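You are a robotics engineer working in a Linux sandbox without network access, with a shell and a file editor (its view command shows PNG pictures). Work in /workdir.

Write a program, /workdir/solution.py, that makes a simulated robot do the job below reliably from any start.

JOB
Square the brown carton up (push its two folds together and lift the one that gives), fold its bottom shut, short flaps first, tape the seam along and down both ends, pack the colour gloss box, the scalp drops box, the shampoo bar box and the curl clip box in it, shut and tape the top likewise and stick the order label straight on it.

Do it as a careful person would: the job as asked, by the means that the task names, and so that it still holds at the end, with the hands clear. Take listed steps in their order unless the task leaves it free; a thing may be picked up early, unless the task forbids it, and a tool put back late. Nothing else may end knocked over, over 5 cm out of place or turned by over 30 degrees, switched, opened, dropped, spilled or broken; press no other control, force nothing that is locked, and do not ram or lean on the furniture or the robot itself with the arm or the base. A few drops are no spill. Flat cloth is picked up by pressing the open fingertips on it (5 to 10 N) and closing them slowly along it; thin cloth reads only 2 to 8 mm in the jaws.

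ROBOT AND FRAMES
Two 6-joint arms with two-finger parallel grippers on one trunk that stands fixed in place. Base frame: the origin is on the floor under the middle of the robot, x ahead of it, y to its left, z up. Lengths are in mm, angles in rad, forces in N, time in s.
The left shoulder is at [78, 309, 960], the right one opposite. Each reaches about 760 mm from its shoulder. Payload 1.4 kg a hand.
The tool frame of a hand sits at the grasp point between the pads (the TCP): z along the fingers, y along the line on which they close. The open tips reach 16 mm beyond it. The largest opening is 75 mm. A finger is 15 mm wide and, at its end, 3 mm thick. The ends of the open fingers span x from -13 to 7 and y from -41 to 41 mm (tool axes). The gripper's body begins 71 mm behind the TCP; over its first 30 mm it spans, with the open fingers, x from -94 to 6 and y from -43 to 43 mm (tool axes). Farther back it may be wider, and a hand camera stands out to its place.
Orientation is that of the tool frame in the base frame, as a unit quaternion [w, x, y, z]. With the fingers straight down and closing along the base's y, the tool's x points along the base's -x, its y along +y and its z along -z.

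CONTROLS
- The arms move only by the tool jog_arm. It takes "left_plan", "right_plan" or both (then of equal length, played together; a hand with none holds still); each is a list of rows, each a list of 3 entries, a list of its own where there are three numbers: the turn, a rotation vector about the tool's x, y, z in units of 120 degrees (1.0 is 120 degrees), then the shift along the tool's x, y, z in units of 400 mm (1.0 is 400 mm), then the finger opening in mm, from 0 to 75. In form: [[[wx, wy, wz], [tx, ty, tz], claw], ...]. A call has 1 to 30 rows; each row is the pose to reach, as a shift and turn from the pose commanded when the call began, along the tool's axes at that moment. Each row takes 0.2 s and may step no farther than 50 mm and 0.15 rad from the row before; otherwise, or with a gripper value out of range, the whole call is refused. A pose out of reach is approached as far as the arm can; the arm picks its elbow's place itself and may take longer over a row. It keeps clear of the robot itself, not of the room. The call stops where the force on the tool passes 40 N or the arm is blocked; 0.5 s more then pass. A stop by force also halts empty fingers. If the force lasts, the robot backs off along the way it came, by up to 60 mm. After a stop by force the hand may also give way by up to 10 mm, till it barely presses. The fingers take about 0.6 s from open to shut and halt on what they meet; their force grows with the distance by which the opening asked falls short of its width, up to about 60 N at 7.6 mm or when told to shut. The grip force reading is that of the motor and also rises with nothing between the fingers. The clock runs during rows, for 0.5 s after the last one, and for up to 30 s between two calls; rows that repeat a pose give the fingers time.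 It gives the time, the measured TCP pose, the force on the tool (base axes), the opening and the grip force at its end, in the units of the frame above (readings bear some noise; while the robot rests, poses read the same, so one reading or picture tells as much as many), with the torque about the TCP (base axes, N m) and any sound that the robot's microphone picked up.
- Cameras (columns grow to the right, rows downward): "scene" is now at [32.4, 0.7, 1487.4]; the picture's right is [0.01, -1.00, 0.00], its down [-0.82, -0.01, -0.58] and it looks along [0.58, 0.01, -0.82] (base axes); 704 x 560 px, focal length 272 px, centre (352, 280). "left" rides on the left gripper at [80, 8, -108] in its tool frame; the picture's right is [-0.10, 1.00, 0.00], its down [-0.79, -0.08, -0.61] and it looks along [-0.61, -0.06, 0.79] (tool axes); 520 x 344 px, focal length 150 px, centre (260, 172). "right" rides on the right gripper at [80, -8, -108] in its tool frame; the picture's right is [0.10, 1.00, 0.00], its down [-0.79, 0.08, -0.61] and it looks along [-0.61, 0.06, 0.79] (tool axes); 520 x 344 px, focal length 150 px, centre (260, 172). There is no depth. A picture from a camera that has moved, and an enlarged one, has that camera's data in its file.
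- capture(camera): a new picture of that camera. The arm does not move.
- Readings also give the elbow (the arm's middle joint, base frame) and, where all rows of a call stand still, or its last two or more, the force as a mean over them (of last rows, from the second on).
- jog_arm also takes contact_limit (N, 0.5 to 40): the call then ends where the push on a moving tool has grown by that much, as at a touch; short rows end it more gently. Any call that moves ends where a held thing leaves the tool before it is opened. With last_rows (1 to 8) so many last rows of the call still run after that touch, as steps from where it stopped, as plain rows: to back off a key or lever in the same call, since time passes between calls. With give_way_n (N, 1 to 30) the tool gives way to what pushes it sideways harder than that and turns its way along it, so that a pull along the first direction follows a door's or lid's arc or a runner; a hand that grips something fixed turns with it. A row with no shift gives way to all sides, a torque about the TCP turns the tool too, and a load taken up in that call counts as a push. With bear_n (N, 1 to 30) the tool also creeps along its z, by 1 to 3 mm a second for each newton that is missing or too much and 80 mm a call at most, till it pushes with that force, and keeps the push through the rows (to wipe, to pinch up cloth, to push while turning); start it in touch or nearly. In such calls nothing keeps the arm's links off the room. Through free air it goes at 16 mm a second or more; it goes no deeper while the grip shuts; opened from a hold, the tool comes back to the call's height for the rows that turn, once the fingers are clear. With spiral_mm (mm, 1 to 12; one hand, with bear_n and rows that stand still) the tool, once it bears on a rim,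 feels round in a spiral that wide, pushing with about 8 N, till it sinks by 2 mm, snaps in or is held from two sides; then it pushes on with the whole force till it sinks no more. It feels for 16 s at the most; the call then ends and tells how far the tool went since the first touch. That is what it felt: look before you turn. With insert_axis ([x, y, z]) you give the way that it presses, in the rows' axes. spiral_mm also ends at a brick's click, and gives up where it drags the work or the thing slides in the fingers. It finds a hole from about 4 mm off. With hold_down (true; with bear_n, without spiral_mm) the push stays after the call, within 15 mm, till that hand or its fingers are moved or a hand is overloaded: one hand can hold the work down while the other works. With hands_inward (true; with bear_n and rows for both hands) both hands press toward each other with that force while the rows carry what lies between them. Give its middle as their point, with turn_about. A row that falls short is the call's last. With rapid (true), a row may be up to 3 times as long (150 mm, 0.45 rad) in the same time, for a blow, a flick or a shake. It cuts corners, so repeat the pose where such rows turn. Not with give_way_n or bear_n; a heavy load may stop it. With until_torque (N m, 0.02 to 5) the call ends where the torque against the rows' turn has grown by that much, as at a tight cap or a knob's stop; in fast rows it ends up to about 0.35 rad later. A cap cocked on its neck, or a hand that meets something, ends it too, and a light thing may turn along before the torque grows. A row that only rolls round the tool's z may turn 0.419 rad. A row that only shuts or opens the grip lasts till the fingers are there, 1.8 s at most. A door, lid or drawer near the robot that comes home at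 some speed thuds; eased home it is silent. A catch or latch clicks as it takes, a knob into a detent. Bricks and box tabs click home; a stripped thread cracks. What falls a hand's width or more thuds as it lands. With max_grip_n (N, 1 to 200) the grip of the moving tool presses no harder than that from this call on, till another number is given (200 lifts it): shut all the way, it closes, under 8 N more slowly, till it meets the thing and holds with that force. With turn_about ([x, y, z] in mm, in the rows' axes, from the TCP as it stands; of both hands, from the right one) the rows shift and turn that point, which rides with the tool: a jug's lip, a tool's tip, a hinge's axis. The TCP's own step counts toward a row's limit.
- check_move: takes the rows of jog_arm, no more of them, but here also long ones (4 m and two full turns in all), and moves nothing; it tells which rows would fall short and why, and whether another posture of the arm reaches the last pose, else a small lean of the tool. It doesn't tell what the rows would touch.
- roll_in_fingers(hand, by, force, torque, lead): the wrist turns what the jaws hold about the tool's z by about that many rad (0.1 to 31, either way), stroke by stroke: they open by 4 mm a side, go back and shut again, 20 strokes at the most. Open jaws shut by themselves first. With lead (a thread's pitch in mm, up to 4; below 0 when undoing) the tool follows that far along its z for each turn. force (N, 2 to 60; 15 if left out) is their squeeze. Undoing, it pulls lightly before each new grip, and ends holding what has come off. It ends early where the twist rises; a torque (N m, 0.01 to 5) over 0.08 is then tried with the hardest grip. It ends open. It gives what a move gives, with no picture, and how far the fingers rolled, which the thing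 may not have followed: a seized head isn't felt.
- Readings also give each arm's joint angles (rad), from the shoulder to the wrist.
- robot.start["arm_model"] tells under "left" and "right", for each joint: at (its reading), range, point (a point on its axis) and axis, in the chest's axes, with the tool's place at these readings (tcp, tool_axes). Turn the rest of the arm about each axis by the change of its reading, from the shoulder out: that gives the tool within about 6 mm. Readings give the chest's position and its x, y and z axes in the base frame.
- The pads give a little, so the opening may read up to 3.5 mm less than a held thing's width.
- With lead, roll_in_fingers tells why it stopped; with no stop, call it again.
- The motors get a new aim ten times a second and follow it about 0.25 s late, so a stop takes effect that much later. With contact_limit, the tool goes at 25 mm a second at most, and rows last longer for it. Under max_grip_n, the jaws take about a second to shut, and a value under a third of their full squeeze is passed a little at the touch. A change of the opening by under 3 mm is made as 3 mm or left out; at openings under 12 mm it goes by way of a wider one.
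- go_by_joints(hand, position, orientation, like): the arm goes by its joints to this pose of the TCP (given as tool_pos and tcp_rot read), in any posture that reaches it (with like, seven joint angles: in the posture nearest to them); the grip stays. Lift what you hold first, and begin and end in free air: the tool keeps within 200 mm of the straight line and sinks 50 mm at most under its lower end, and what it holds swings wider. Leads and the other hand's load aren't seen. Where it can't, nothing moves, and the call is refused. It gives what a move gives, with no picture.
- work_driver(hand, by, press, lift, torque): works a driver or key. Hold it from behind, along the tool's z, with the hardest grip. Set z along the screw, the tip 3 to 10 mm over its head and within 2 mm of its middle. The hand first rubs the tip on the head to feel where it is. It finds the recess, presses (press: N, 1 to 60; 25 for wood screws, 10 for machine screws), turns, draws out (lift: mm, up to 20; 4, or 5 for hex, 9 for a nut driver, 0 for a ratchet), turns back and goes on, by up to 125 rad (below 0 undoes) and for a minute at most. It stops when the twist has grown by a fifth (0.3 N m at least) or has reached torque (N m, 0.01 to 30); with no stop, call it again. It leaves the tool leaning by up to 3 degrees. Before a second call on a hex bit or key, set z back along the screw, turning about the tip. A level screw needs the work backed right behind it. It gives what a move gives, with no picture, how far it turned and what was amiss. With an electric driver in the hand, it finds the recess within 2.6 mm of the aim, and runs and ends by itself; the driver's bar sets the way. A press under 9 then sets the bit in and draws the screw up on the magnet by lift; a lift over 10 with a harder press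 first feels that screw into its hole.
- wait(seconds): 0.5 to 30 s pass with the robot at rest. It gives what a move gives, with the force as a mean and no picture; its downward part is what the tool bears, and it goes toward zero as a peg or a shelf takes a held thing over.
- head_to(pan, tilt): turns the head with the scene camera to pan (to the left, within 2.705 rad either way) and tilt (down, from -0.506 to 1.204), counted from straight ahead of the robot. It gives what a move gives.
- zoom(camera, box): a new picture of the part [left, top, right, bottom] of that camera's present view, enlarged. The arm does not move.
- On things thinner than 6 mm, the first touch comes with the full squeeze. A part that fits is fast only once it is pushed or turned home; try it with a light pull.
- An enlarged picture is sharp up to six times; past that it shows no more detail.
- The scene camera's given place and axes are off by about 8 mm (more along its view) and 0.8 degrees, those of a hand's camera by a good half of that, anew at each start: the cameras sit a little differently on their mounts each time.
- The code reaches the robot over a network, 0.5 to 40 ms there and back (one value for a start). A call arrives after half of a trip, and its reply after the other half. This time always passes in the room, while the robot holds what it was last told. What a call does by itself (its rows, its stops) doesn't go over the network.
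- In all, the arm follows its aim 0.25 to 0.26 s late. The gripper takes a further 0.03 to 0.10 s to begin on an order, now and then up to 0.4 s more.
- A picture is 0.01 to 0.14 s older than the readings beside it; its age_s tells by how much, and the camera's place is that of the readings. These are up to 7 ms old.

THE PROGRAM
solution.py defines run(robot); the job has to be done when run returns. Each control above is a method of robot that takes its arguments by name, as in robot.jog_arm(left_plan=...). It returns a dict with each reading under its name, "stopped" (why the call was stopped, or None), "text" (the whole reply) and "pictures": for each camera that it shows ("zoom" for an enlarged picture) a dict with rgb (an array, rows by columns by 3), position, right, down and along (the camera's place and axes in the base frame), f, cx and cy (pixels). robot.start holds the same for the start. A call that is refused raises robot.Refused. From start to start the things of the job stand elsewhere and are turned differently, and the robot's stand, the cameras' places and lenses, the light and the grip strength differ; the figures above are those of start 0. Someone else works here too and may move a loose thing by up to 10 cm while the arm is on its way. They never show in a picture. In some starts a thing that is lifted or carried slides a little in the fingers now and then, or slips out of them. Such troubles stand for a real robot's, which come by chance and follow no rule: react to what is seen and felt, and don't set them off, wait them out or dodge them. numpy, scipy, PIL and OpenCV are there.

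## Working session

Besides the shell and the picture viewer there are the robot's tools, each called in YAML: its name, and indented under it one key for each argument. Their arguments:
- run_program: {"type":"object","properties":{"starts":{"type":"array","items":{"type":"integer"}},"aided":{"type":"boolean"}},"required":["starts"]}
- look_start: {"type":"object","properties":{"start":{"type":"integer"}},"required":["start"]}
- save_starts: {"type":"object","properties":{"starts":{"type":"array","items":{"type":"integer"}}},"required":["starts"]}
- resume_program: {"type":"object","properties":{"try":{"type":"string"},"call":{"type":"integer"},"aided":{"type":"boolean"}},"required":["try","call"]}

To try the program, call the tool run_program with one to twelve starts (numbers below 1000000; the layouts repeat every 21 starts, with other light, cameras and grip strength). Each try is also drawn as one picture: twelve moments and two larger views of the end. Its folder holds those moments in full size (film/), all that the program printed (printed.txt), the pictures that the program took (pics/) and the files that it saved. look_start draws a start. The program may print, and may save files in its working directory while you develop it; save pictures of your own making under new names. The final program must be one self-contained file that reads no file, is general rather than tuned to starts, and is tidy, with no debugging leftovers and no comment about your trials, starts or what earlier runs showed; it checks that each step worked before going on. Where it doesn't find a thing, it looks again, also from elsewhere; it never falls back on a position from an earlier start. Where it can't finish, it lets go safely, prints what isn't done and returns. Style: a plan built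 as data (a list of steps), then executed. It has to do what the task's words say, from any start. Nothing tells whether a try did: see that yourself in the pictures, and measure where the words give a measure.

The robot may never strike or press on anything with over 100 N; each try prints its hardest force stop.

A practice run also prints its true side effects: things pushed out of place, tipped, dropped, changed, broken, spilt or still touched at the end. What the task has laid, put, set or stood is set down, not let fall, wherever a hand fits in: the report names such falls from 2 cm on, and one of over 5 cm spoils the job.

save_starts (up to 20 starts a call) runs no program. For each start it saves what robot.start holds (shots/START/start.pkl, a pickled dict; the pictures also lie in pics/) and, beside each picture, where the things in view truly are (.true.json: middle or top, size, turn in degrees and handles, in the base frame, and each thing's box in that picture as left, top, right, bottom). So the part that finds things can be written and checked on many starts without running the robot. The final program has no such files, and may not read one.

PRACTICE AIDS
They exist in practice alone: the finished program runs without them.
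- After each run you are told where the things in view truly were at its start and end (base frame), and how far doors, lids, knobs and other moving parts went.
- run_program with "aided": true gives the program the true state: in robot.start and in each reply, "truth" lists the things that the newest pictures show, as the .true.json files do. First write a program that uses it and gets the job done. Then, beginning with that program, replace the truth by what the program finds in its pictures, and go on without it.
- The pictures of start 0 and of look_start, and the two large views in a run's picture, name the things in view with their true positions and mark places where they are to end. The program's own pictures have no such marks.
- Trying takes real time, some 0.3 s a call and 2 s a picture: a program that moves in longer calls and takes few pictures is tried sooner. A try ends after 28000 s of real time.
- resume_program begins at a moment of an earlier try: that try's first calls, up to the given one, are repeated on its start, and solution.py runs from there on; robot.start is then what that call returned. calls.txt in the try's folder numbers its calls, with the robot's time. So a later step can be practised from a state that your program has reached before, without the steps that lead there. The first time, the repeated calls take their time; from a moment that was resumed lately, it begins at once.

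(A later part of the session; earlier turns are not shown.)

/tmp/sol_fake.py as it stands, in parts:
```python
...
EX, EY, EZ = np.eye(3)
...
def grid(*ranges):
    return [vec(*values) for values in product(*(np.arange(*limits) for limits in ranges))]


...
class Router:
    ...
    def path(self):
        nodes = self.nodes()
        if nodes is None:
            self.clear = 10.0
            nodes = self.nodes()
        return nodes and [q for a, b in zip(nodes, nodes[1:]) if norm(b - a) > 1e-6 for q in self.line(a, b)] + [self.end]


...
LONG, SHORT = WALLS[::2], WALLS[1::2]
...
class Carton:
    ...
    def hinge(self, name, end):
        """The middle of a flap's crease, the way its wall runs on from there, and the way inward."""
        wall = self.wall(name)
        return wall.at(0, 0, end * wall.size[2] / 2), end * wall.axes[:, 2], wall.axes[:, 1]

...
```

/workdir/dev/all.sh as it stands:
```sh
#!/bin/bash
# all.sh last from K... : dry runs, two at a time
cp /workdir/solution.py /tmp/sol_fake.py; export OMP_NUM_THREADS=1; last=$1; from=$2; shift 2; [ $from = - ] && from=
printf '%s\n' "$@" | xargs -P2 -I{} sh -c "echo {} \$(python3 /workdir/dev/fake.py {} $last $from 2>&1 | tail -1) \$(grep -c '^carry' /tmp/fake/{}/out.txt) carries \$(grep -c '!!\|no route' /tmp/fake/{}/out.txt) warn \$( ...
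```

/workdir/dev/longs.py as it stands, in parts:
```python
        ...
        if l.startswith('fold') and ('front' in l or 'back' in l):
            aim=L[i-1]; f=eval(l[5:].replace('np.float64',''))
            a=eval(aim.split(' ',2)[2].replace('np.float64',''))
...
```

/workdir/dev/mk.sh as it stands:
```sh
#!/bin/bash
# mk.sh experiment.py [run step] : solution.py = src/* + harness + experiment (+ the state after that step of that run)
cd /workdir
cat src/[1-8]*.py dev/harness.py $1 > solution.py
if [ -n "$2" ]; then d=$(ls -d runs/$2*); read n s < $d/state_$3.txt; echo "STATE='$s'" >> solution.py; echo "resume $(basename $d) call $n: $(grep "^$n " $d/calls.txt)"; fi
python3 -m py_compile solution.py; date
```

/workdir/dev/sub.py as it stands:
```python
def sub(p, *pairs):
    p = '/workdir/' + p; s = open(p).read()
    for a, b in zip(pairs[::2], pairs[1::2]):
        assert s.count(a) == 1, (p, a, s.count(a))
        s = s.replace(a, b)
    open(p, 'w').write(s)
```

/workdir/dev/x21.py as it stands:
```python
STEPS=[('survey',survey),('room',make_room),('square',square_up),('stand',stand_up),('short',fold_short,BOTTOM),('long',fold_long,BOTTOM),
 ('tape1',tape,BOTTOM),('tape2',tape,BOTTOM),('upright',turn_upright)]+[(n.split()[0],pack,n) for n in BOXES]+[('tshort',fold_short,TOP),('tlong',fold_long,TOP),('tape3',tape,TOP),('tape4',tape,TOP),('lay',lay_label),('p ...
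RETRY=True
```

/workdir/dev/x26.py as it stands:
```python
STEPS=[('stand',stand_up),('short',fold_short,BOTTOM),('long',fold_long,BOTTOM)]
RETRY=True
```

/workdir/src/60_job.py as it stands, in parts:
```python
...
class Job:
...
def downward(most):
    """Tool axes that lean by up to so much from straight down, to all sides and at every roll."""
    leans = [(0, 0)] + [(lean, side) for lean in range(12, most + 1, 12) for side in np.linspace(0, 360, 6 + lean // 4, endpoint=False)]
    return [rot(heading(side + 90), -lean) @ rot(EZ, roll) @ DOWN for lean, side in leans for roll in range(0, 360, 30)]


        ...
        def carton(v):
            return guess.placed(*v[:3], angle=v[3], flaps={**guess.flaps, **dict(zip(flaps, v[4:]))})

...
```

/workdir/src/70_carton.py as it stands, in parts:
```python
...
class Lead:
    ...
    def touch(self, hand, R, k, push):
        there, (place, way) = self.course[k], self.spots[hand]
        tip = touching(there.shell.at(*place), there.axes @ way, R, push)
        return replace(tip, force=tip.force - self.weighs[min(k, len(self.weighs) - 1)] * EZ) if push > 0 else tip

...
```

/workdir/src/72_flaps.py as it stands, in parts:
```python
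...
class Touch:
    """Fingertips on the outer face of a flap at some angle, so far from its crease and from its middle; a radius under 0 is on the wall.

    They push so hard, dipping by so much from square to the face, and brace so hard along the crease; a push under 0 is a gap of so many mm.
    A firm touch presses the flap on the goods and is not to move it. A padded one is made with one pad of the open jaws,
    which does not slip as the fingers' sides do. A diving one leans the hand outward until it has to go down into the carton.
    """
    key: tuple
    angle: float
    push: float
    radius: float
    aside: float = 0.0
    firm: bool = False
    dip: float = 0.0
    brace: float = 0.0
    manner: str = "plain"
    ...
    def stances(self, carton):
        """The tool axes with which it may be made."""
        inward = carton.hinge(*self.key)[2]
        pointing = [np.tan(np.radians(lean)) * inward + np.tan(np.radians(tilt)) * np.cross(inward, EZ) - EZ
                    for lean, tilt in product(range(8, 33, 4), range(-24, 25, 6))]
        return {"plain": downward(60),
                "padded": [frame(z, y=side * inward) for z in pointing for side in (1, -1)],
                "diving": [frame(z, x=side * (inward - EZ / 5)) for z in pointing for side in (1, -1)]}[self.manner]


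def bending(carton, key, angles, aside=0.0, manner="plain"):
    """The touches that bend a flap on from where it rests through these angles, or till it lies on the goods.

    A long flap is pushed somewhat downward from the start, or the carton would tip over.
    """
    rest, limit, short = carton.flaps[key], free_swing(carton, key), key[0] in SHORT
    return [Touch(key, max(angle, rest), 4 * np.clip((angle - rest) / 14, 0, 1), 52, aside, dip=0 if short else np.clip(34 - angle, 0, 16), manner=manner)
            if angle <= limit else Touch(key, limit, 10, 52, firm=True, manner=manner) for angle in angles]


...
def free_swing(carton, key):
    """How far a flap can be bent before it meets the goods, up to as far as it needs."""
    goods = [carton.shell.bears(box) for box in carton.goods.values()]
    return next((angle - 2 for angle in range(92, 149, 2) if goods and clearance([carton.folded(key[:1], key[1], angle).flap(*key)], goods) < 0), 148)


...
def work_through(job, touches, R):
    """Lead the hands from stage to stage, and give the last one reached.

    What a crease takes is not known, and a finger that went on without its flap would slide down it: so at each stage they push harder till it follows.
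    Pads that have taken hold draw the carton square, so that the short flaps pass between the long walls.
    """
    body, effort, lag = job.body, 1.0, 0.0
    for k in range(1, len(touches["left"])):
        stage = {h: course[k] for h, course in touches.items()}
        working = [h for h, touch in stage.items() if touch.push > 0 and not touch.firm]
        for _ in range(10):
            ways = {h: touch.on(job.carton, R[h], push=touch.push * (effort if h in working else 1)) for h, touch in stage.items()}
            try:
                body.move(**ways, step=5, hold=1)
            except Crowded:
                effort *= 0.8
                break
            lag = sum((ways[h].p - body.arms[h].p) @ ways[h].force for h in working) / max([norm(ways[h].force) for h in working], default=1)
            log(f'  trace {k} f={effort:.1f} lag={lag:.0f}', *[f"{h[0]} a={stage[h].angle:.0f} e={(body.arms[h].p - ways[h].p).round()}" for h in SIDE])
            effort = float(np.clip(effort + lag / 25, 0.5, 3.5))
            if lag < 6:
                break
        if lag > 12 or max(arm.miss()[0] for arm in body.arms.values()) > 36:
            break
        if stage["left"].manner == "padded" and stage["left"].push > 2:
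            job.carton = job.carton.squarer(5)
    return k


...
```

```bash
cd /workdir; cat /tmp/all.txt | tail -2; python3 - <<'E'
import sys; sys.path.insert(0,'dev')
from sub import sub
sub('src/72_flaps.py',
'''    A firm touch presses the flap on the goods and is not to move it. A padded one is made with one pad of the open jaws,
    which does not slip as the fingers' sides do. A diving one leans the hand outward until it has to go down into the carton.
''',
'''    A firm touch presses the flap on the goods and is not to move it. A padded one is made with one pad of the open jaws,
    which does not slip as the fingers' sides do. A hooked one reaches over the flap and draws it by its edge.
    A diving one leans the hand outward until it has to go down into the carton.
''',
'''        inward = carton.hinge(*self.key)[2]
        pointing = [np.tan(np.radians(lean)) * inward + np.tan(np.radians(tilt)) * np.cross(inward, EZ) - EZ
                    for lean, tilt in product(range(8, 33, 4), range(-24, 25, 6))]
        return {"plain": downward(60),
''',
'''        inward, scale = carton.hinge(*self.key)[2], (1, 1) if self.key[0] in SHORT else (1.5, 2.25)
        pointing = [np.tan(np.radians(lean)) * inward + np.tan(np.radians(tilt)) * np.cross(inward, EZ) - EZ
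                    for lean, tilt in np.multiply(grid((8, 33, 4), (-24, 25, 6)), scale)]
        return {"plain": downward(60),
                "hooked": [R for R in downward(60) if R[:, 2] @ inward < -0.2],
''',
'''def bending(carton, key, angles, aside=0.0, manner="plain"):
    """The touches that bend a flap on from where it rests through these angles, or till it lies on the goods.

    A long flap is pushed somewhat downward from the start, or the carton would tip over.
    """
    rest, limit, short = carton.flaps[key], free_swing(carton, key), key[0] in SHORT
    return [Touch(key, max(angle, rest), 4 * np.clip((angle - rest) / 14, 0, 1), 52, aside, dip=0 if short else np.clip(34 - angle, 0, 16), manner=manner)
''',
'''def bending(carton, key, angles, aside=0.0, manner=None):
    """The touches that bend a flap on from where it rests through these angles, or till it lies on the goods.

    A long flap is pushed somewhat downward from the start, or the carton would tip over; the near one by a pad, the far one by its edge.
    """
    rest, limit, dip = carton.flaps[key], free_swing(carton, key), 24 * (key[0] in LONG)
    manner = manner or ("padded" if carton.hinge(*key)[2][0] > 0 else "hooked")
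    return [Touch(key, max(angle, rest), 4 * np.clip((angle - rest) / 14, 0, 1), 52 + 4 * (manner == "padded"), aside, dip=np.clip(34 - angle, 0, dip), manner=manner)
''',
'''        if stage["left"].manner == "padded" and stage["left"].push > 2:
''',
'''        if all(touch.manner == "padded" and touch.push > 2 for touch in stage.values()):
''')
E
dev/mk.sh dev/x21.py; dev/all.sh long short 2 3 0 10; for k in 2 3 0 10; do grep '^aim\|^fold' /tmp/fake/$k/out.txt | sed 's/np.float64//g' | cut -c1-170; done
```

```text
18 8 carries 0 warn == gunback done #851 t=1583.1 cpu=0.3
19 9 carries 2 warn == gunback done #903 t=1683.1 cpu=0.3
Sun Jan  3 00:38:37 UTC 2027
3 0 carries 1 warn == long done #183 t=116.6 cpu=19.2
2 0 carries 1 warn == long done #182 t=120.0 cpu=19.9
0 0 carries 0 warn == long done #219 t=120.8 cpu=17.9
10 0 carries 4 warn == long done #210 t=116.8 cpu=21.9
aim -0.02 [('l', (0.99), [0.3, -0.59, -0.75], [-0.17, 0.74, -0.65]), ('r', -0.02, [-0.06, 0.58, -0.81], [-0.52, -0.71, -0.48])]
aim -0.03 [('l', -0.03, [0.16, -0.13, -0.98], [-0.86, -0.5, -0.07]), ('r', 1.0, [0.2, 0.05, -0.98], [-0.22, 0.97, 0.0])]
aim 0.51 [('l', (0.51), [0.37, -0.64, -0.67], [-0.33, 0.58, -0.74]), ('r', 1.0, [0.54, 0.24, -0.81], [0.48, -0.87, 0.06])]
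aim 0.75 [('l', (0.82), [0.72, -0.49, -0.5], [-0.13, 0.61, -0.78]), ('r', (0.84), [0.41, -0.0, -0.91], [-0.46, 0.87, -0.2])]
aim 0.75 [('l', (0.82), [0.72, -0.49, -0.5], [-0.13, 0.61, -0.78]), ('r', (0.84), [0.41, -0.0, -0.91], [-0.46, 0.87, -0.2])]
fold {'left': (('front', -1), 0.0), 'right': (('back', -1), 0.0)}
aim 0.69 [('l', (0.77), [0.62, -0.59, -0.52], [-0.13, 0.57, -0.81]), ('r', 0.69, [-0.06, 0.58, -0.81], [-0.02, -0.81, -0.58])]
aim 0.55 [('l', (0.55), [0.18, -0.56, -0.81], [-0.54, -0.74, 0.39]), ('r', 1.0, [0.24, 0.28, -0.93], [-0.22, 0.95, 0.23])]
aim 0.69 [('l', (0.77), [0.62, -0.59, -0.52], [-0.13, 0.57, -0.81]), ('r', 0.69, [-0.06, 0.58, -0.81], [-0.02, -0.81, -0.58])]
fold {'left': (('front', -1), 0.0), 'right': (('back', -1), 0.0)}
aim 1.0 [('l', 1.0, [-0.0, -0.41, -0.91], [-0.5, -0.79, 0.35]), ('r', 1.0, [0.2, 0.35, -0.91], [-0.04, 0.94, 0.35])]
aim 1.0 [('l', 1.0, [-0.0, -0.41, -0.91], [-0.5, -0.79, 0.35]), ('r', 1.0, [0.2, 0.35, -0.91], [-0.04, 0.94, 0.35])]
aim -0.03 [('l', (0.99), [0.32, -0.58, -0.75], [-0.2, 0.73, -0.65]), ('r', -0.03, [0.0, 0.41, -0.91], [-1.0, 0.0, -0.0])]
aim -0.03 [('l', -0.03, [0.0, 0.0, -1.0], [-1.0, 0.0, 0.0]), ('r', 1.0, [0.2, 0.05, -0.98], [-0.26, 0.97, 0.0])]
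aim 0.27 [('l', (0.27), [0.54, -0.24, -0.81], [-0.48, -0.87, -0.06]), ('r', (0.85), [0.59, -0.0, -0.81], [0.4, -0.87, 0.29])]
aim 0.73 [('l', (0.73), [0.72, -0.49, -0.5], [-0.13, 0.61, -0.78]), ('r', (0.86), [0.41, -0.0, -0.91], [-0.46, 0.87, -0.2])]
aim 0.73 [('l', (0.73), [0.72, -0.49, -0.5], [-0.13, 0.61, -0.78]), ('r', (0.86), [0.41, -0.0, -0.91], [-0.46, 0.87, -0.2])]
fold {'left': (('front', -1), 0.0), 'right': (('back', -1), 0.0)}
aim 0.62 [('l', (0.62), [0.7, -0.51, -0.49], [-0.15, 0.57, -0.81]), ('r', (0.83), [0.16, 0.13, -0.98], [-0.5, 0.86, 0.04])]
aim 0.67 [('l', (0.67), [-0.19, -0.84, -0.5], [0.79, 0.17, -0.59]), ('r', (0.92), [0.2, 0.05, -0.98], [0.26, -0.97, -0.0])]
aim 0.67 [('l', (0.67), [-0.19, -0.84, -0.5], [0.79, 0.17, -0.59]), ('r', (0.92), [0.2, 0.05, -0.98], [0.26, -0.97, -0.0])]
fold {'left': (('back', -1), 0.0), 'right': (('front', -1), 0.0)}
aim -0.02 [('l', 1.0, [0.6, -0.45, -0.67], [-0.17, 0.74, -0.65]), ('r', -0.02, [0.2, 0.35, -0.91], [-0.52, 0.83, 0.2])]
aim -0.0 [('l', -0.0, [0.54, -0.24, -0.81], [-0.07, -0.97, 0.24]), ('r', 1.0, [0.72, 0.17, -0.67], [-0.22, 0.97, -0.0])]
aim 0.25 [('l', (0.25), [0.54, -0.24, -0.81], [-0.48, -0.87, -0.06]), ('r', (0.9), [0.59, -0.0, -0.81], [0.4, -0.87, 0.29])]
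aim 0.5 [('l', (0.77), [0.7, -0.25, -0.67], [0.67, 0.57, 0.48]), ('r', (0.5), [0.39, 0.44, -0.81], [0.09, -0.89, -0.44])]
aim 0.5 [('l', (0.77), [0.7, -0.25, -0.67], [0.67, 0.57, 0.48]), ('r', (0.5), [0.39, 0.44, -0.81], [0.09, -0.89, -0.44])]
fold {'left': (('front', -1), 0.0), 'right': (('back', -1), 0.0)}
aim 0.23 [('l', (0.9), [0.53, -0.49, -0.7], [-0.17, 0.74, -0.65]), ('r', (0.23), [0.18, 0.56, -0.81], [0.06, -0.83, -0.56])]
aim 0.23 [('l', (0.23), [0.37, -0.64, -0.67], [-0.33, 0.58, -0.74]), ('r', (0.92), [0.2, 0.05, -0.98], [-0.22, 0.97, -0.0])]
aim 0.23 [('l', (0.23), [0.37, -0.64, -0.67], [-0.33, 0.58, -0.74]), ('r', (0.92), [0.2, 0.05, -0.98], [-0.22, 0.97, -0.0])]
fold {'left': (('back', -1), 0.0), 'right': (('front', -1), 0.0)}
aim -0.02 [('l', (0.99), [0.3, -0.59, -0.75], [-0.17, 0.74, -0.65]), ('r', -0.02, [-0.2, 0.35, -0.91], [-0.46, 0.79, 0.41])]
aim -0.03 [('l', -0.03, [0.16, -0.13, -0.98], [-0.99, -0.01, -0.16]), ('r', 1.0, [0.2, 0.05, -0.98], [-0.22, 0.97, 0.0])]
aim 0.51 [('l', (0.51), [0.37, -0.64, -0.67], [-0.33, 0.58, -0.74]), ('r', 0.52, [0.41, -0.0, -0.91], [0.79, -0.5, 0.35])]
aim 0.7 [('l', (0.82), [0.72, -0.49, -0.5], [-0.13, 0.61, -0.78]), ('r', (0.84), [0.41, -0.0, -0.91], [-0.46, 0.87, -0.2])]
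aim 0.7 [('l', (0.82), [0.72, -0.49, -0.5], [-0.13, 0.61, -0.78]), ('r', (0.84), [0.41, -0.0, -0.91], [-0.46, 0.87, -0.2])]
fold {'left': (('front', -1), 0.0), 'right': (('back', -1), 0.0)}
aim 0.77 [('l', (0.77), [0.62, -0.59, -0.52], [-0.13, 0.57, -0.81]), ('r', 0.83, [-0.1, 0.18, -0.98], [0.01, 0.98, 0.18])]
aim 0.59 [('l', (0.59), [-0.19, -0.84, -0.5], [0.79, 0.17, -0.59]), ('r', (0.92), [0.2, 0.05, -0.98], [-0.22, 0.97, 0.0])]
aim 0.77 [('l', (0.77), [0.62, -0.59, -0.52], [-0.13, 0.57, -0.81]), ('r', 0.83, [-0.1, 0.18, -0.98], [0.01, 0.98, 0.18])]
fold {'left': (('front', -1), 0.0), 'right': (('back', -1), 0.0)}
```

```bash
cd /workdir; dev/all.sh tlong tshort 2 3 0 10; for k in 2 3 0 10; do grep '^aim\|^fold' /tmp/fake/$k/out.txt | grep -v 'aim -' | sed 's/np.float64//g' | uniq | cut -c1-170; echo; done
```

```text
2 0 carries 0 warn == tlong done #560 t=126.3 cpu=35.3
3 0 carries 0 warn == tlong done #563 t=127.5 cpu=35.8
0 0 carries 0 warn == tlong done #605 t=119.1 cpu=35.8
10 0 carries 0 warn == tlong done #600 t=125.5 cpu=36.3
aim 0.32 [('l', (0.51), [0.54, -0.47, -0.7], [-0.2, 0.73, -0.65]), ('r', (0.32), [0.13, 0.73, -0.67], [-0.83, -0.29, -0.48])]
aim 0.11 [('l', (0.11), [0.39, -0.44, -0.81], [-0.54, -0.82, 0.18]), ('r', (0.2), [0.0, 0.41, -0.91], [-0.87, 0.46, 0.2])]
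aim 0.38 [('l', (0.51), [0.54, -0.47, -0.7], [-0.2, 0.73, -0.65]), ('r', (0.38), [-0.06, 0.58, -0.81], [-0.48, 0.69, 0.54])]
aim 0.27 [('l', (0.27), [0.54, -0.24, -0.81], [-0.48, -0.87, -0.06]), ('r', (0.51), [-0.06, 0.58, -0.81], [-0.85, 0.39, 0.35])]
aim 0.38 [('l', (0.45), [0.47, -0.51, -0.72], [-0.2, 0.73, -0.65]), ('r', (0.38), [-0.06, 0.58, -0.81], [-0.48, 0.69, 0.54])]
aim 0.27 [('l', (0.27), [0.54, -0.24, -0.81], [-0.48, -0.87, -0.06]), ('r', (0.4), [0.16, 0.13, -0.98], [-0.99, 0.01, -0.16])]
aim 0.32 [('l', (0.51), [0.54, -0.47, -0.7], [-0.2, 0.73, -0.65]), ('r', (0.32), [0.13, 0.73, -0.67], [-0.83, -0.29, -0.48])]
fold {'left': (('front', 1), (50.0)), 'right': (('left', 1), (30.0))}
aim 0.59 [('l', (0.59), [0.39, -0.44, -0.81], [-0.84, -0.53, -0.12]), ('r', 1.0, [0.2, 0.35, -0.91], [-0.52, 0.83, 0.2])]
aim 0.87 [('l', 1.0, [0.72, -0.49, -0.5], [-0.13, 0.61, -0.78]), ('r', 1.0, [0.2, 0.35, -0.91], [0.04, -0.94, -0.35])]
fold {'left': (('front', 1), 0.0), 'right': (('back', 1), 0.0)}

aim 0.35 [('l', (0.91), [0.68, -0.37, -0.63], [-0.2, 0.73, -0.65]), ('r', (0.38), [-0.06, 0.58, -0.81], [-0.48, 0.69, 0.54])]
aim 0.27 [('l', (0.27), [0.54, -0.24, -0.81], [-0.48, -0.87, -0.06]), ('r', (0.31), [-0.29, 0.51, -0.81], [0.55, 0.78, 0.29])]
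aim 0.38 [('l', (0.51), [0.54, -0.47, -0.7], [-0.2, 0.73, -0.65]), ('r', (0.38), [-0.06, 0.58, -0.81], [-0.48, 0.69, 0.54])]
aim 0.27 [('l', (0.27), [0.54, -0.24, -0.81], [-0.48, -0.87, -0.06]), ('r', (0.51), [-0.06, 0.58, -0.81], [-0.85, 0.39, 0.35])]
aim 0.38 [('l', (0.45), [0.47, -0.51, -0.72], [-0.2, 0.73, -0.65]), ('r', (0.38), [-0.06, 0.58, -0.81], [-0.48, 0.69, 0.54])]
aim 0.27 [('l', (0.27), [0.54, -0.24, -0.81], [-0.48, -0.87, -0.06]), ('r', (0.4), [0.16, 0.13, -0.98], [-0.99, 0.01, -0.16])]
aim 0.35 [('l', (0.91), [0.68, -0.37, -0.63], [-0.2, 0.73, -0.65]), ('r', (0.38), [-0.06, 0.58, -0.81], [-0.48, 0.69, 0.54])]
fold {'left': (('front', 1), (50.0)), 'right': (('left', 1), (30.0))}
aim 0.79 [('l', (0.79), [0.39, -0.44, -0.81], [-0.91, -0.09, -0.39]), ('r', 1.0, [0.35, 0.2, -0.91], [-0.5, 0.87, -0.0])]
aim 1.0 [('l', 1.0, [0.72, -0.49, -0.5], [-0.13, 0.61, -0.78]), ('r', 1.0, [0.2, 0.35, -0.91], [0.04, -0.94, -0.35])]
fold {'left': (('front', 1), 0.0), 'right': (('back', 1), 0.0)}

aim 0.32 [('l', (0.51), [0.54, -0.47, -0.7], [-0.2, 0.73, -0.65]), ('r', (0.32), [0.13, 0.73, -0.67], [-0.83, -0.29, -0.48])]
aim 0.06 [('l', (0.06), [0.57, -0.48, -0.67], [-0.26, 0.67, -0.7]), ('r', (0.2), [0.0, 0.41, -0.91], [-0.87, 0.46, 0.2])]
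aim 0.32 [('l', 0.47, [0.3, -0.38, -0.88], [-0.23, 0.86, -0.45]), ('r', (0.32), [0.13, 0.73, -0.67], [-0.83, -0.29, -0.48])]
aim 0.27 [('l', (0.27), [0.54, -0.24, -0.81], [-0.48, -0.87, -0.06]), ('r', (0.51), [-0.06, 0.58, -0.81], [-0.85, 0.39, 0.35])]
aim 0.46 [('l', (0.65), [0.54, -0.47, -0.7], [-0.2, 0.73, -0.65]), ('r', (0.46), [0.2, 0.35, -0.91], [-0.46, -0.79, -0.41])]
aim 0.27 [('l', (0.27), [0.54, -0.24, -0.81], [-0.48, -0.87, -0.06]), ('r', (0.4), [0.16, 0.13, -0.98], [-0.99, 0.01, -0.16])]
aim 0.32 [('l', (0.51), [0.54, -0.47, -0.7], [-0.2, 0.73, -0.65]), ('r', (0.32), [0.13, 0.73, -0.67], [-0.83, -0.29, -0.48])]
fold {'left': (('front', 1), (50.0)), 'right': (('left', 1), (30.0))}
aim 0.5 [('l', (0.58), [0.54, -0.24, -0.81], [-0.76, -0.55, -0.35]), ('r', 1.0, [0.2, 0.35, -0.91], [-0.52, 0.83, 0.2])]
aim 0.84 [('l', 1.0, [0.57, -0.48, -0.67], [0.16, 0.86, -0.48]), ('r', (0.86), [0.41, -0.0, -0.91], [-0.46, 0.87, -0.2])]
fold {'left': (('front', 1), 0.0), 'right': (('back', 1), 0.0)}

aim 0.39 [('l', (0.51), [0.54, -0.47, -0.7], [-0.2, 0.73, -0.65]), ('r', (0.39), [-0.29, 0.51, -0.81], [0.55, 0.78, 0.29])]
aim 0.11 [('l', (0.11), [0.39, -0.44, -0.81], [-0.54, -0.82, 0.18]), ('r', (0.2), [0.0, 0.41, -0.91], [-0.87, 0.46, 0.2])]
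aim 0.39 [('l', (0.51), [0.54, -0.47, -0.7], [-0.2, 0.73, -0.65]), ('r', (0.39), [-0.29, 0.51, -0.81], [0.55, 0.78, 0.29])]
aim 0.27 [('l', (0.27), [0.54, -0.24, -0.81], [-0.48, -0.87, -0.06]), ('r', (0.51), [-0.06, 0.58, -0.81], [-0.85, 0.39, 0.35])]
aim 0.46 [('l', (0.85), [0.75, -0.31, -0.58], [-0.2, 0.73, -0.65]), ('r', (0.46), [0.2, 0.35, -0.91], [-0.46, -0.79, -0.41])]
aim 0.27 [('l', (0.27), [0.54, -0.24, -0.81], [-0.48, -0.87, -0.06]), ('r', (0.4), [0.16, 0.13, -0.98], [-0.99, 0.01, -0.16])]
aim 0.39 [('l', (0.51), [0.54, -0.47, -0.7], [-0.2, 0.73, -0.65]), ('r', (0.39), [-0.29, 0.51, -0.81], [0.55, 0.78, 0.29])]
fold {'left': (('front', 1), (50.0)), 'right': (('left', 1), (30.0))}
aim 0.59 [('l', (0.59), [0.39, -0.44, -0.81], [-0.84, -0.53, -0.12]), ('r', 1.0, [0.2, 0.35, -0.91], [-0.52, 0.83, 0.2])]
aim 0.82 [('l', 1.0, [0.57, -0.48, -0.67], [-0.26, 0.67, -0.7]), ('r', 1.0, [0.2, 0.35, -0.91], [0.04, -0.94, -0.35])]
fold {'left': (('front', 1), 0.0), 'right': (('back', 1), 0.0)}
```

```bash
cd /workdir; sed -i 's/(1, 1) if self.key\[0\] in SHORT else (1.5, 2.25)/1 if self.key[0] in SHORT else (1.25, 1.75)/' src/72_flaps.py; dev/mk.sh dev/x26.py 094_start35 short; grep -v 'confirm\|^  [a-z]* #\|^aim\|no route\|!! reach' runs/090_start42/out.txt | cut -c1-190 | sed -n 2,50p
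```

```text
resume 094_start35 call 354: 354 693.4 s zoom
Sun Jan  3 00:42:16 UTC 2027
met [ 666  243   69  256 1030 1076  689  979  223  349  858  610  318  689  544 1256  726  899 1243 1091 1112  556  746]
rises [-11.1 -11.3 -13.5 -11.2 -13.9]
== survey done #99 t=164.3 cpu=45.5
spots [ 487.7 -100. ] [467.7 -14.6] lane 150.36090870727924
carry shampoo bar box left [ 0.   2.8 15.8] [0.0, -0.17, -0.98] [478.2  23.3   3. ] -> [542.7 295.4  89.4]
  ??  #109 l e=[-2.6  0.7 -4. ] p=[475.4  26.8 821.8] q=[0.62, 1.01, 0.96, 1.06, 1.44, -0.89] dq=[-0.1  0.1 -1.1  0.6 -0.1 -0.1] cmd=[ 0.3  1.7  0.2 -0.8  1.   0.6] apart=417 trunk=124
   reseat [-1.9 -1.7 -2.5] [ 0.1  1.4 -0.1] 1.18
      true ([550.0, 284.0, 808.0], 88.0, 2) est [543.7 294.1 810.6] was [542.6 295.8 807.8]
carry scalp drops box left [  0.  -26.3  14.3] [0.0, 0.71, -0.71] [609.6  65.5 -59. ] -> [567.7 195.4 -81.6]
  ?? down #143 l e=[3.8 1.6 2.3] p=[590.1  53.4 772.8] q=[0.59, 1.18, 0.96, 0.59, 2.27, 0.99] dq=[ 0.3  0.1  0.   0.6 -0.2  0. ] cmd=[-0.2 -2.2 -1.5  1.8  0.7 -0.6] apart=428 trunk=106
   reseat [ 1.2 -0.8 -1.3] [-0.1  0.4 -0. ] 1.01
      true ([569.0, 183.0, 812.0], 97.0, 0) est [565.5 193.7 813.4] was [567.3 194.7 813.5]
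draw near curl clip box [652.5 -77.5 752.5] [-70.  121.2   0. ]
carry curl clip box left [ 0.  28.  11.1] [0.0, -0.53, -0.85] [590.8  38.5   7.5] -> [492.7  95.4  64.7]
  ??  #181 l e=[6.  0.  3.4] p=[593.1  66.3 821.9] q=[0.35, 1.25, 0.54, 1.05, 1.09, -1.02] dq=[ 0.1 -0.3  1.3  0.3 -0.3  0.1] cmd=[ 0.1  1.2 -0.1 -1.4 -1.1 -0.6] apart=498 trunk=101
  ?? down #188 l e=[-5.5  0.8 -3.8] p=[591.6  71.8 766.5] q=[0.34, 1.35, 0.56, 0.97, 1.08, -1.02] dq=[-0.1  0.7 -2.1  0.4  0.1 -0. ] cmd=[-0.5 -1.5 -0.7  1.7  0.9 -0.6] apart=504 trunk=90
   reseat [ 0.5 -1.6 -1.6] [-0.1  0.7 -0.4] 1.05
      true ([496.0, 88.0, 805.0], 67.0, 1) est [490.3  95.4 807.6] was [492.3  96.1 806.9]
carry curl clip box left [ 0.   2.8 13.3] [0.0, -0.17, -0.98] [496.1  94.9  66. ] -> [492.7  95.4  64.7]
  ??  #214 l e=[-3.9  1.6 -2.9] p=[489.6  97.7 817.8] q=[0.46, 0.91, 1.17, 0.9, 1.58, 0.03] dq=[-0.1  0.  -0.7 -0.1 -0.1  0. ] cmd=[-0.3 -2.  -0.   1.4  0.9 -0.7] apart=466 trunk=135
   reseat [-0.9 -0.9 -0.7] [ 0.   2.2 -0.2] 1.2
      true ([497.0, 87.0, 803.0], 65.0, 0) est [492.4  94.6 807.2] was [492.5  95.6 806.5]
carry curl clip box left [ 0.   2.8 13.3] [0.0, -0.17, -0.98] [496.4  94.9  64.7] -> [492.7  95.4  64.7]
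   reseat [-0.6 -1.5 -0.7] [ 0.   2.  -0.2] 1.21
      true ([499.0, 85.0, 807.0], 64.0, 0) est [492.9  93.8 807.9] was [493.5  95.2 807.2]
carry curl clip box left [ 0.   2.8 13.3] [0.0, -0.17, -0.98] [495.9  95.4  64.1] -> [492.7  95.4  64.7]
   reseat [-2.4 -0.8 -2.3] [-0.1  2.4 -0.1] 1.22
      true ([496.0, 86.0, 805.0], 64.0, 0) est [492.3  96.4 809. ] was [491.4  97.7 806.5]
carry curl clip box left [ 0.   2.8 13.3] [0.0, -0.17, -0.98] [495.8  95.3  64.7] -> [492.7  95.4  64.7]
   reseat [ 0.9 -1.9  2.2] [ 0.   3.4 -0.2] 1.21
      true ([497.0, 85.0, 802.0], 64.0, 0) est [491.9  93.  806.8] was [493.7  94.2 809.3]
carry curl clip box left [ 0.   2.8 13.3] [0.0, -0.17, -0.98] [496.6  94.8  64.6] -> [492.7  95.4  64.7]
   reseat [ 0.5 -0.8  2.1] [ 0.   2.3 -0.1] 1.22
      true ([498.0, 86.0, 802.0], 64.0, 0) est [492.4  95.  807.1] was [493.4  95.5 809.3]
carry curl clip box left [ 0.   2.8 13.3] [0.0, -0.17, -0.98] [495.4  95.3  64.5] -> [492.7  95.4  64.7]
   reseat [ 0.5 -1.1  1.1] [-0.   2.9 -0.1] 1.22
      true ([497.0, 86.0, 802.0], 64.0, 0) est [492.5  94.6 806. ] was [493.7  95.3 807.4]
carry curl clip box left [ 0.   2.8 13.3] [0.0, -0.17, -0.98] [496.6  94.8  64.7] -> [492.7  95.4  64.7]
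   reseat [-2.  -0.6 -2.5] [ 0.1  2.2 -0.1] 1.21
      true ([498.0, 86.0, 809.0], 64.0, 0) est [492.6  94.  810.6] was [491.9  95.  807.9]
carry curl clip box left [ 0.   2.8 13.3] [0.0, -0.17, -0.98] [496.3  95.   64.7] -> [492.7  95.4  64.7]
   reseat [-0.3 -1.6 -0.2] [-0.   2.9 -0.2] 1.21
      true ([499.0, 85.0, 807.0], 64.0, 0) est [493.3  93.2 809.2] was [494.4  94.4 808.9]
MISHAP room the boxes do not get out of the way # 422
spots [ 487.7 -100. ] [467.7 -14.6] lane 150.36090870727924
carry curl clip box left [ 0.   2.8 13.3] [0.0, -0.17, -0.98] [496.1  95.7  64.6] -> [492.7  95.4  64.7]
  ??  #439 l e=[ 3.6 -2.3  2.7] p=[497.2  94.6 823.5] q=[0.46, 0.91, 1.15, 0.89, 1.58, 0.01] dq=[-0.1  0.1  0.5  0.3 -0.1 -0. ] cmd=[ 0.3 -1.2 -0.8 -1.   0.9  0.7] apart=467 trunk=135
   reseat [-0.4 -1.5  0.3] [ 0.   2.1 -0.2] 1.18
      true ([497.0, 86.0, 801.0], 64.0, 0) est [492.5  94.4 804.8] was [493.2  95.7 805.1]
```

resume_program:
  try: "094_start35"
  call: 354
  aided: true

```text
start 35: the program ran to its end; ended at 904 s after 110 calls; force stops 0; side effects: none; picture: runs/095_start35/film.png
truly, at the start (base frame, mm): brown carton middle [527.0, -153.0, 742.0], turned -84.0 degrees; colour gloss box middle [578.0, 162.0, 758.0], turned -60.0 degrees; brown carton inside top [485.0, -158.0, 818.0], turned -84.0 degrees; scalp drops box middle [428.0, 216.0, 758.0], turned -29.0 degrees; shampoo bar box middle [444.0, 47.0, 755.0], turned -62.0 degrees; curl clip box middle [621.0, 45.0, 752.0], turned -40.0 degrees; order label middle [718.0, 123.0, 815.0], turned -94.0 degrees; brown carton left bottom flap middle [441.0, -127.0, 748.0], turned to 0.0 degrees (shut 90.0, open 0.0); brown carton front bottom flap middle [441.0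, -162.0, 742.0], turned to 0.0 degrees (shut 90.0, open 0.0); brown carton left wall middle [523.0, -118.0, 748.0], turned to 2.0 degrees (shut 90.0, open 0.0); brown carton back bottom flap middle [457.0, -311.0, 751.0], turned to 0.0 degrees (shut 90.0, open 0.0); brown carton back wall middle [542.0, -302.0, 751.0], turned to 178.0 degrees (shut 90.0, open 0.0); brown carton left top flap middle [605.0, -110.0, 748.0], turned to 0.0 degrees (shut 90.0, open 0.0); brown carton front top flap middle [613.0, -144.0, 742.0], turned to 0.0 degrees (shut 90.0, open 0.0); brown carton back top flap middle [628.0, -293.0, 751.0], turned to 0.0 degrees (shut 90.0, open 0.0)
truly, at the end (base frame, mm): brown carton middle [359.0, -155.0, 864.0], turned -89.0 degrees; colour gloss box middle [578.0, 162.0, 758.0], turned -60.0 degrees; scalp drops box middle [428.0, 216.0, 758.0], turned -29.0 degrees; shampoo bar box middle [441.0, 325.0, 755.0], turned -86.0 degrees; curl clip box middle [442.0, 102.0, 752.0], turned -119.0 degrees; order label middle [718.0, 123.0, 815.0], turned -94.0 degrees; brown carton right wall middle [439.0, -265.0, 864.0], turned to 90.3 degrees (shut 90.0, open 0.0); brown carton right bottom flap middle [437.0, -226.0, 910.0], turned to 87.5 degrees (shut 90.0, open 0.0)
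truly, parts that move: brown carton left bottom flap turns from 90 (shut) to 0 (open) degrees: 0 at the start, -0.1 to 152.4 on the way, 91.4 at the end; brown carton front bottom flap turns from 90 (shut) to 0 (open) degrees: 0 at the start, -1.4 to 90.4 on the way, 53.3 at the end; brown carton left wall turns from 90 (shut) to 0 (open) degrees: 2 at the start, 2 to 90.3 on the way, 90.3 at the end; brown carton back bottom flap turns from 90 (shut) to 0 (open) degrees: 0 at the start, -1 to 90.3 on the way, 49.7 at the end; brown carton back wall turns from 90 (shut) to 0 (open) degrees: 178 at the start, 89.7 to 178 on the way, 89.7 at the end; brown carton left top flap turns from 90 (shut) to 0 (open) degrees: 0 at the start, 0 to 0 on the way, 0 at the end; brown carton front top flap turns from 90 (shut) to 0 (open) degrees: 0 at the start, -1 to 1.4 on the way, 0.6 at the end; brown carton back top flap turns from 90 (shut) to 0 (open) degrees: 0 at the start, -1.6 to 3.5 on the way, 1.4 at the end
```

```bash
cd /workdir; cut -c1-180 runs/095_start35/out.txt | grep -v '^cwd\|aim -' | sed 's/np.float64//g' | uniq | head -70
```

```text
  seen #358 [ 430.9 -147.8  864. ] psi=101.9 ang=87.2 rb=89 lb=89 s=[0.51, 0.51, 0.5, 0.51, 0.5] moved=[0. 0.] 0.0
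  TRUE  #358 [ 440.8 -149.6  864. ] psi=102.0 ang=87.4 rb=86 up=[-0.  0.] n=5
aim 0.18 [('l', (0.18), [0.57, -0.48, -0.67], [-0.26, 0.67, -0.7]), ('r', (0.92), [0.54, 0.24, -0.81], [0.48, -0.87, 0.06])]
aim 0.79 [('l', (0.79), [0.72, -0.49, -0.5], [-0.13, 0.61, -0.78]), ('r', (0.85), [0.41, -0.0, -0.91], [-0.46, 0.87, -0.2])]
fold {'left': (('front', -1), 0.0), 'right': (('back', -1), 0.0)}
  seen #368 [ 430.9 -147.8  864. ] psi=102.5 ang=86.8 rb=89 lb=89 s=[0.48, 0.48] moved=[0. 0.] 0.5
  TRUE  #368 [ 441.2 -149.5  864. ] psi=101.7 ang=87.4 lb=92 rb=86 up=[0. 0.] n=11
  near #371 t=748.5 l tip=[ 344.6 -163.2  898. ] e=[ 0.3 -0.5  0.8] re=[-0.4  0.1  0.2] w=0.0
  near #371 t=748.5 r tip=[ 521.4 -134.2  968.4] e=[2.5 1.2 2.3] re=[ 0.  -0.8  0.4] w=0.0
  trace 1 f=1.0 lag=9 l a=0 e=[-5. -1. -1.] r a=10 e=[4. 2. 1.]
  trace 1 f=1.4 lag=7 l a=0 e=[-4. -1. -1.] r a=10 e=[2. 1. 1.]
  trace 1 f=1.6 lag=6 l a=0 e=[-4. -1. -2.] r a=10 e=[1. 1. 2.]
  trace 2 f=1.9 lag=-11 l a=0 e=[ 3.  2. -1.] r a=19 e=[-5. -1. -7.]
  trace 3 f=1.4 lag=-4 l a=0 e=[2. 1. 0.] r a=28 e=[ 0. -1. -4.]
  trace 4 f=1.3 lag=3 l a=0 e=[-0.  1.  1.] r a=37 e=[4. 0. 0.]
  trace 5 f=1.4 lag=9 l a=0 e=[-1.  1. -1.] r a=46 e=[8. 1. 4.]
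  trace 5 f=1.7 lag=3 l a=0 e=[-0.  1. -1.] r a=46 e=[ 5.  1. -0.]
  trace 6 f=1.9 lag=-3 l a=0 e=[-0.  1. -2.] r a=55 e=[-1.  0. -4.]
  trace 7 f=1.7 lag=-7 l a=0 e=[0. 0. 1.] r a=64 e=[-3. -1. -5.]
  trace 8 f=1.5 lag=-1 l a=0 e=[-0. -0.  0.] r a=73 e=[-1. -1. -1.]
  trace 9 f=1.4 lag=1 l a=0 e=[-0. -0.  0.] r a=82 e=[-1. -1.  1.]
  trace 10 f=1.5 lag=-2 l a=0 e=[ 1.  1. -1.] r a=90 e=[-1. -1. -2.]
  trace 11 f=1.4 lag=-1 l a=0 e=[1. 1. 1.] r a=90 e=[-0. -1. -1.]
  seen #396 [ 429.8 -150.9  864. ] psi=99.4 ang=88.2 rb=89 bb=52 lb=89 s=[0.51, 0.51, 0.51, 0.51, 0.51] moved=[-1.1 -3.1] -3.1
  TRUE  #396 [ 443.  -153.8  864. ] psi=99.3 ang=88.3 rb=88 up=[ 0. -0.] n=5
aim 0.71 [('l', 1.0, [0.61, -0.47, -0.63], [-0.12, 0.73, -0.67]), ('r', (0.71), [0.0, 0.41, -0.91], [-0.5, 0.79, 0.35])]
aim 0.04 [('l', (0.04), [0.13, -0.73, -0.67], [0.54, 0.62, -0.57]), ('r', (0.34), [0.26, 0.04, -0.97], [-0.16, 0.99, 0.0])]
aim 0.71 [('l', 1.0, [0.61, -0.47, -0.63], [-0.12, 0.73, -0.67]), ('r', (0.71), [0.0, 0.41, -0.91], [-0.5, 0.79, 0.35])]
fold {'left': (('front', -1), 0.0), 'right': (('back', -1), 0.0)}
  seen #406 [ 431.2 -151.   864. ] psi=99.8 ang=88.3 rb=89 bb=52 lb=89 s=[0.47, 0.27] moved=[ 1.5 -0.1] 0.3
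  TRUE  #406 [ 443.  -153.5  864. ] psi=99.4 ang=88.3 bb=52 rb=88 lb=92 up=[0. 0.] n=11
  near #409 t=834.1 l tip=[ 365.4 -149.9  976.1] e=[ 0.  -0.3  0.1] re=[ 0.  -0.1 -0.2] w=48.7
  near #409 t=834.1 r tip=[ 525.3 -140.   905.2] e=[4.4 0.4 6. ] re=[ 0.2 -1.8  0.1] w=0.0
  ?? near #409 r e=[4.4 0.4 6. ] p=[ 524.8 -146.6  919.8] q=[0.11, 0.84, 1.0, 1.22, 1.15, 1.17] dq=[0.  0.7 0.2 0.9 0.1 0.1] cmd=[-0.4 -1.6 -1.1 -0.6  1.  -0.8] apart=35 trunk=137
  trace 1 f=1.0 lag=5 l a=9 e=[-4. -3. -2.] r a=0 e=[3. 0. 0.]
  trace 2 f=1.2 lag=9 l a=18 e=[-7. -4. -1.] r a=0 e=[ 3.  3. -1.]
  trace 2 f=1.6 lag=10 l a=18 e=[-7. -5.  0.] r a=0 e=[ 4. -0. -1.]
  trace 2 f=2.0 lag=8 l a=18 e=[-5. -4. -1.] r a=0 e=[ 4.  1. -1.]
  trace 2 f=2.3 lag=8 l a=18 e=[-5. -4. -0.] r a=0 e=[ 3.  1. -1.]
  trace 2 f=2.6 lag=-15 l a=18 e=[  0.   7. -12.] r a=0 e=[-8.  0. -0.]
  trace 3 f=2.0 lag=-14 l a=27 e=[ -2.   9. -13.] r a=0 e=[-8. -2. -1.]
  trace 4 f=1.4 lag=-7 l a=36 e=[-5.  5. -9.] r a=0 e=[-6. -2.  0.]
  trace 5 f=1.1 lag=1 l a=45 e=[-5.  1. -4.] r a=0 e=[ 1. -3. -1.]
  trace 6 f=1.2 lag=1 l a=54 e=[-7. -0. -4.] r a=0 e=[ 0. -3.  1.]
  trace 7 f=1.2 lag=1 l a=63 e=[-8. -1. -2.] r a=0 e=[ 0. -3.  1.]
  trace 8 f=1.3 lag=0 l a=72 e=[-9. -2. -3.] r a=0 e=[ 1. -3. -1.]
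  trace 9 f=1.3 lag=-1 l a=81 e=[ 1. -0. -1.] r a=0 e=[ 0. -3. -1.]
  trace 10 f=1.3 lag=8 l a=90 e=[ 2. -3.  8.] r a=0 e=[ 1. -1.  1.]
  trace 10 f=1.6 lag=9 l a=90 e=[ 2. -3.  9.] r a=0 e=[ 1. -1.  1.]
  trace 10 f=1.9 lag=8 l a=90 e=[ 1. -4.  8.] r a=0 e=[ 1. -0.  0.]
  trace 10 f=2.3 lag=8 l a=90 e=[ 2. -3.  8.] r a=0 e=[-0. -1. -0.]
  trace 10 f=2.6 lag=8 l a=90 e=[ 2. -3.  8.] r a=0 e=[-0. -1.  0.]
  trace 10 f=2.9 lag=9 l a=90 e=[ 1. -4.  9.] r a=0 e=[ 1. -0.  2.]
  trace 10 f=3.2 lag=10 l a=90 e=[ 2. -4. 10.] r a=0 e=[ 1. -0.  1.]
  trace 10 f=3.5 lag=10 l a=90 e=[ 2. -4. 10.] r a=0 e=[ 0. -0. -1.]
  trace 10 f=3.5 lag=8 l a=90 e=[ 2. -3.  8.] r a=0 e=[ 0. -1.  1.]
  trace 10 f=3.5 lag=11 l a=90 e=[ 2. -4. 11.] r a=0 e=[ 0. -0. -0.]
  trace 11 f=3.5 lag=7 l a=90 e=[ 1. -3.  7.] r a=0 e=[ 0. -1.  0.]
  trace 11 f=3.5 lag=8 l a=90 e=[ 2. -3.  8.] r a=0 e=[ 0. -1.  0.]
  trace 11 f=3.5 lag=7 l a=90 e=[ 1. -3.  7.] r a=0 e=[ 0. -1. -1.]
  trace 11 f=3.5 lag=7 l a=90 e=[ 1. -3.  7.] r a=0 e=[-0.  0.  2.]
  trace 12 f=3.5 lag=7 l a=90 e=[ 1. -3.  7.] r a=0 e=[ 1. -1. -1.]
  trace 12 f=3.5 lag=7 l a=90 e=[ 1. -3.  7.] r a=0 e=[ 0. -0. -2.]
  trace 12 f=3.5 lag=7 l a=90 e=[ 1. -3.  7.] r a=0 e=[ 1. -1. -1.]
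  trace 12 f=3.5 lag=7 l a=90 e=[ 1. -3.  7.] r a=0 e=[ 0. -1. -1.]
  trace 12 f=3.5 lag=7 l a=90 e=[ 1. -3.  7.] r a=0 e=[ 0. -1. -2.]
  trace 12 f=3.5 lag=7 l a=90 e=[ 1. -3.  7.] r a=0 e=[-0.  0.  0.]
  trace 12 f=3.5 lag=7 l a=90 e=[ 1. -3.  7.] r a=0 e=[ 0.  0. -1.]
  seen #464 [ 424.4 -150.6  864. ] psi=91.2 ang=90.7 fb=56 rb=89 bb=51 lb=89 s=[0.57, 0.56, 0.57, 0.56, 0.57] moved=[-6.8  0.4] -8.6
  TRUE  #464 [ 435.9 -152.9  865.1] psi=91.5 ang=90.3 rb=88 up=[-0.9 -0.6] n=4
```

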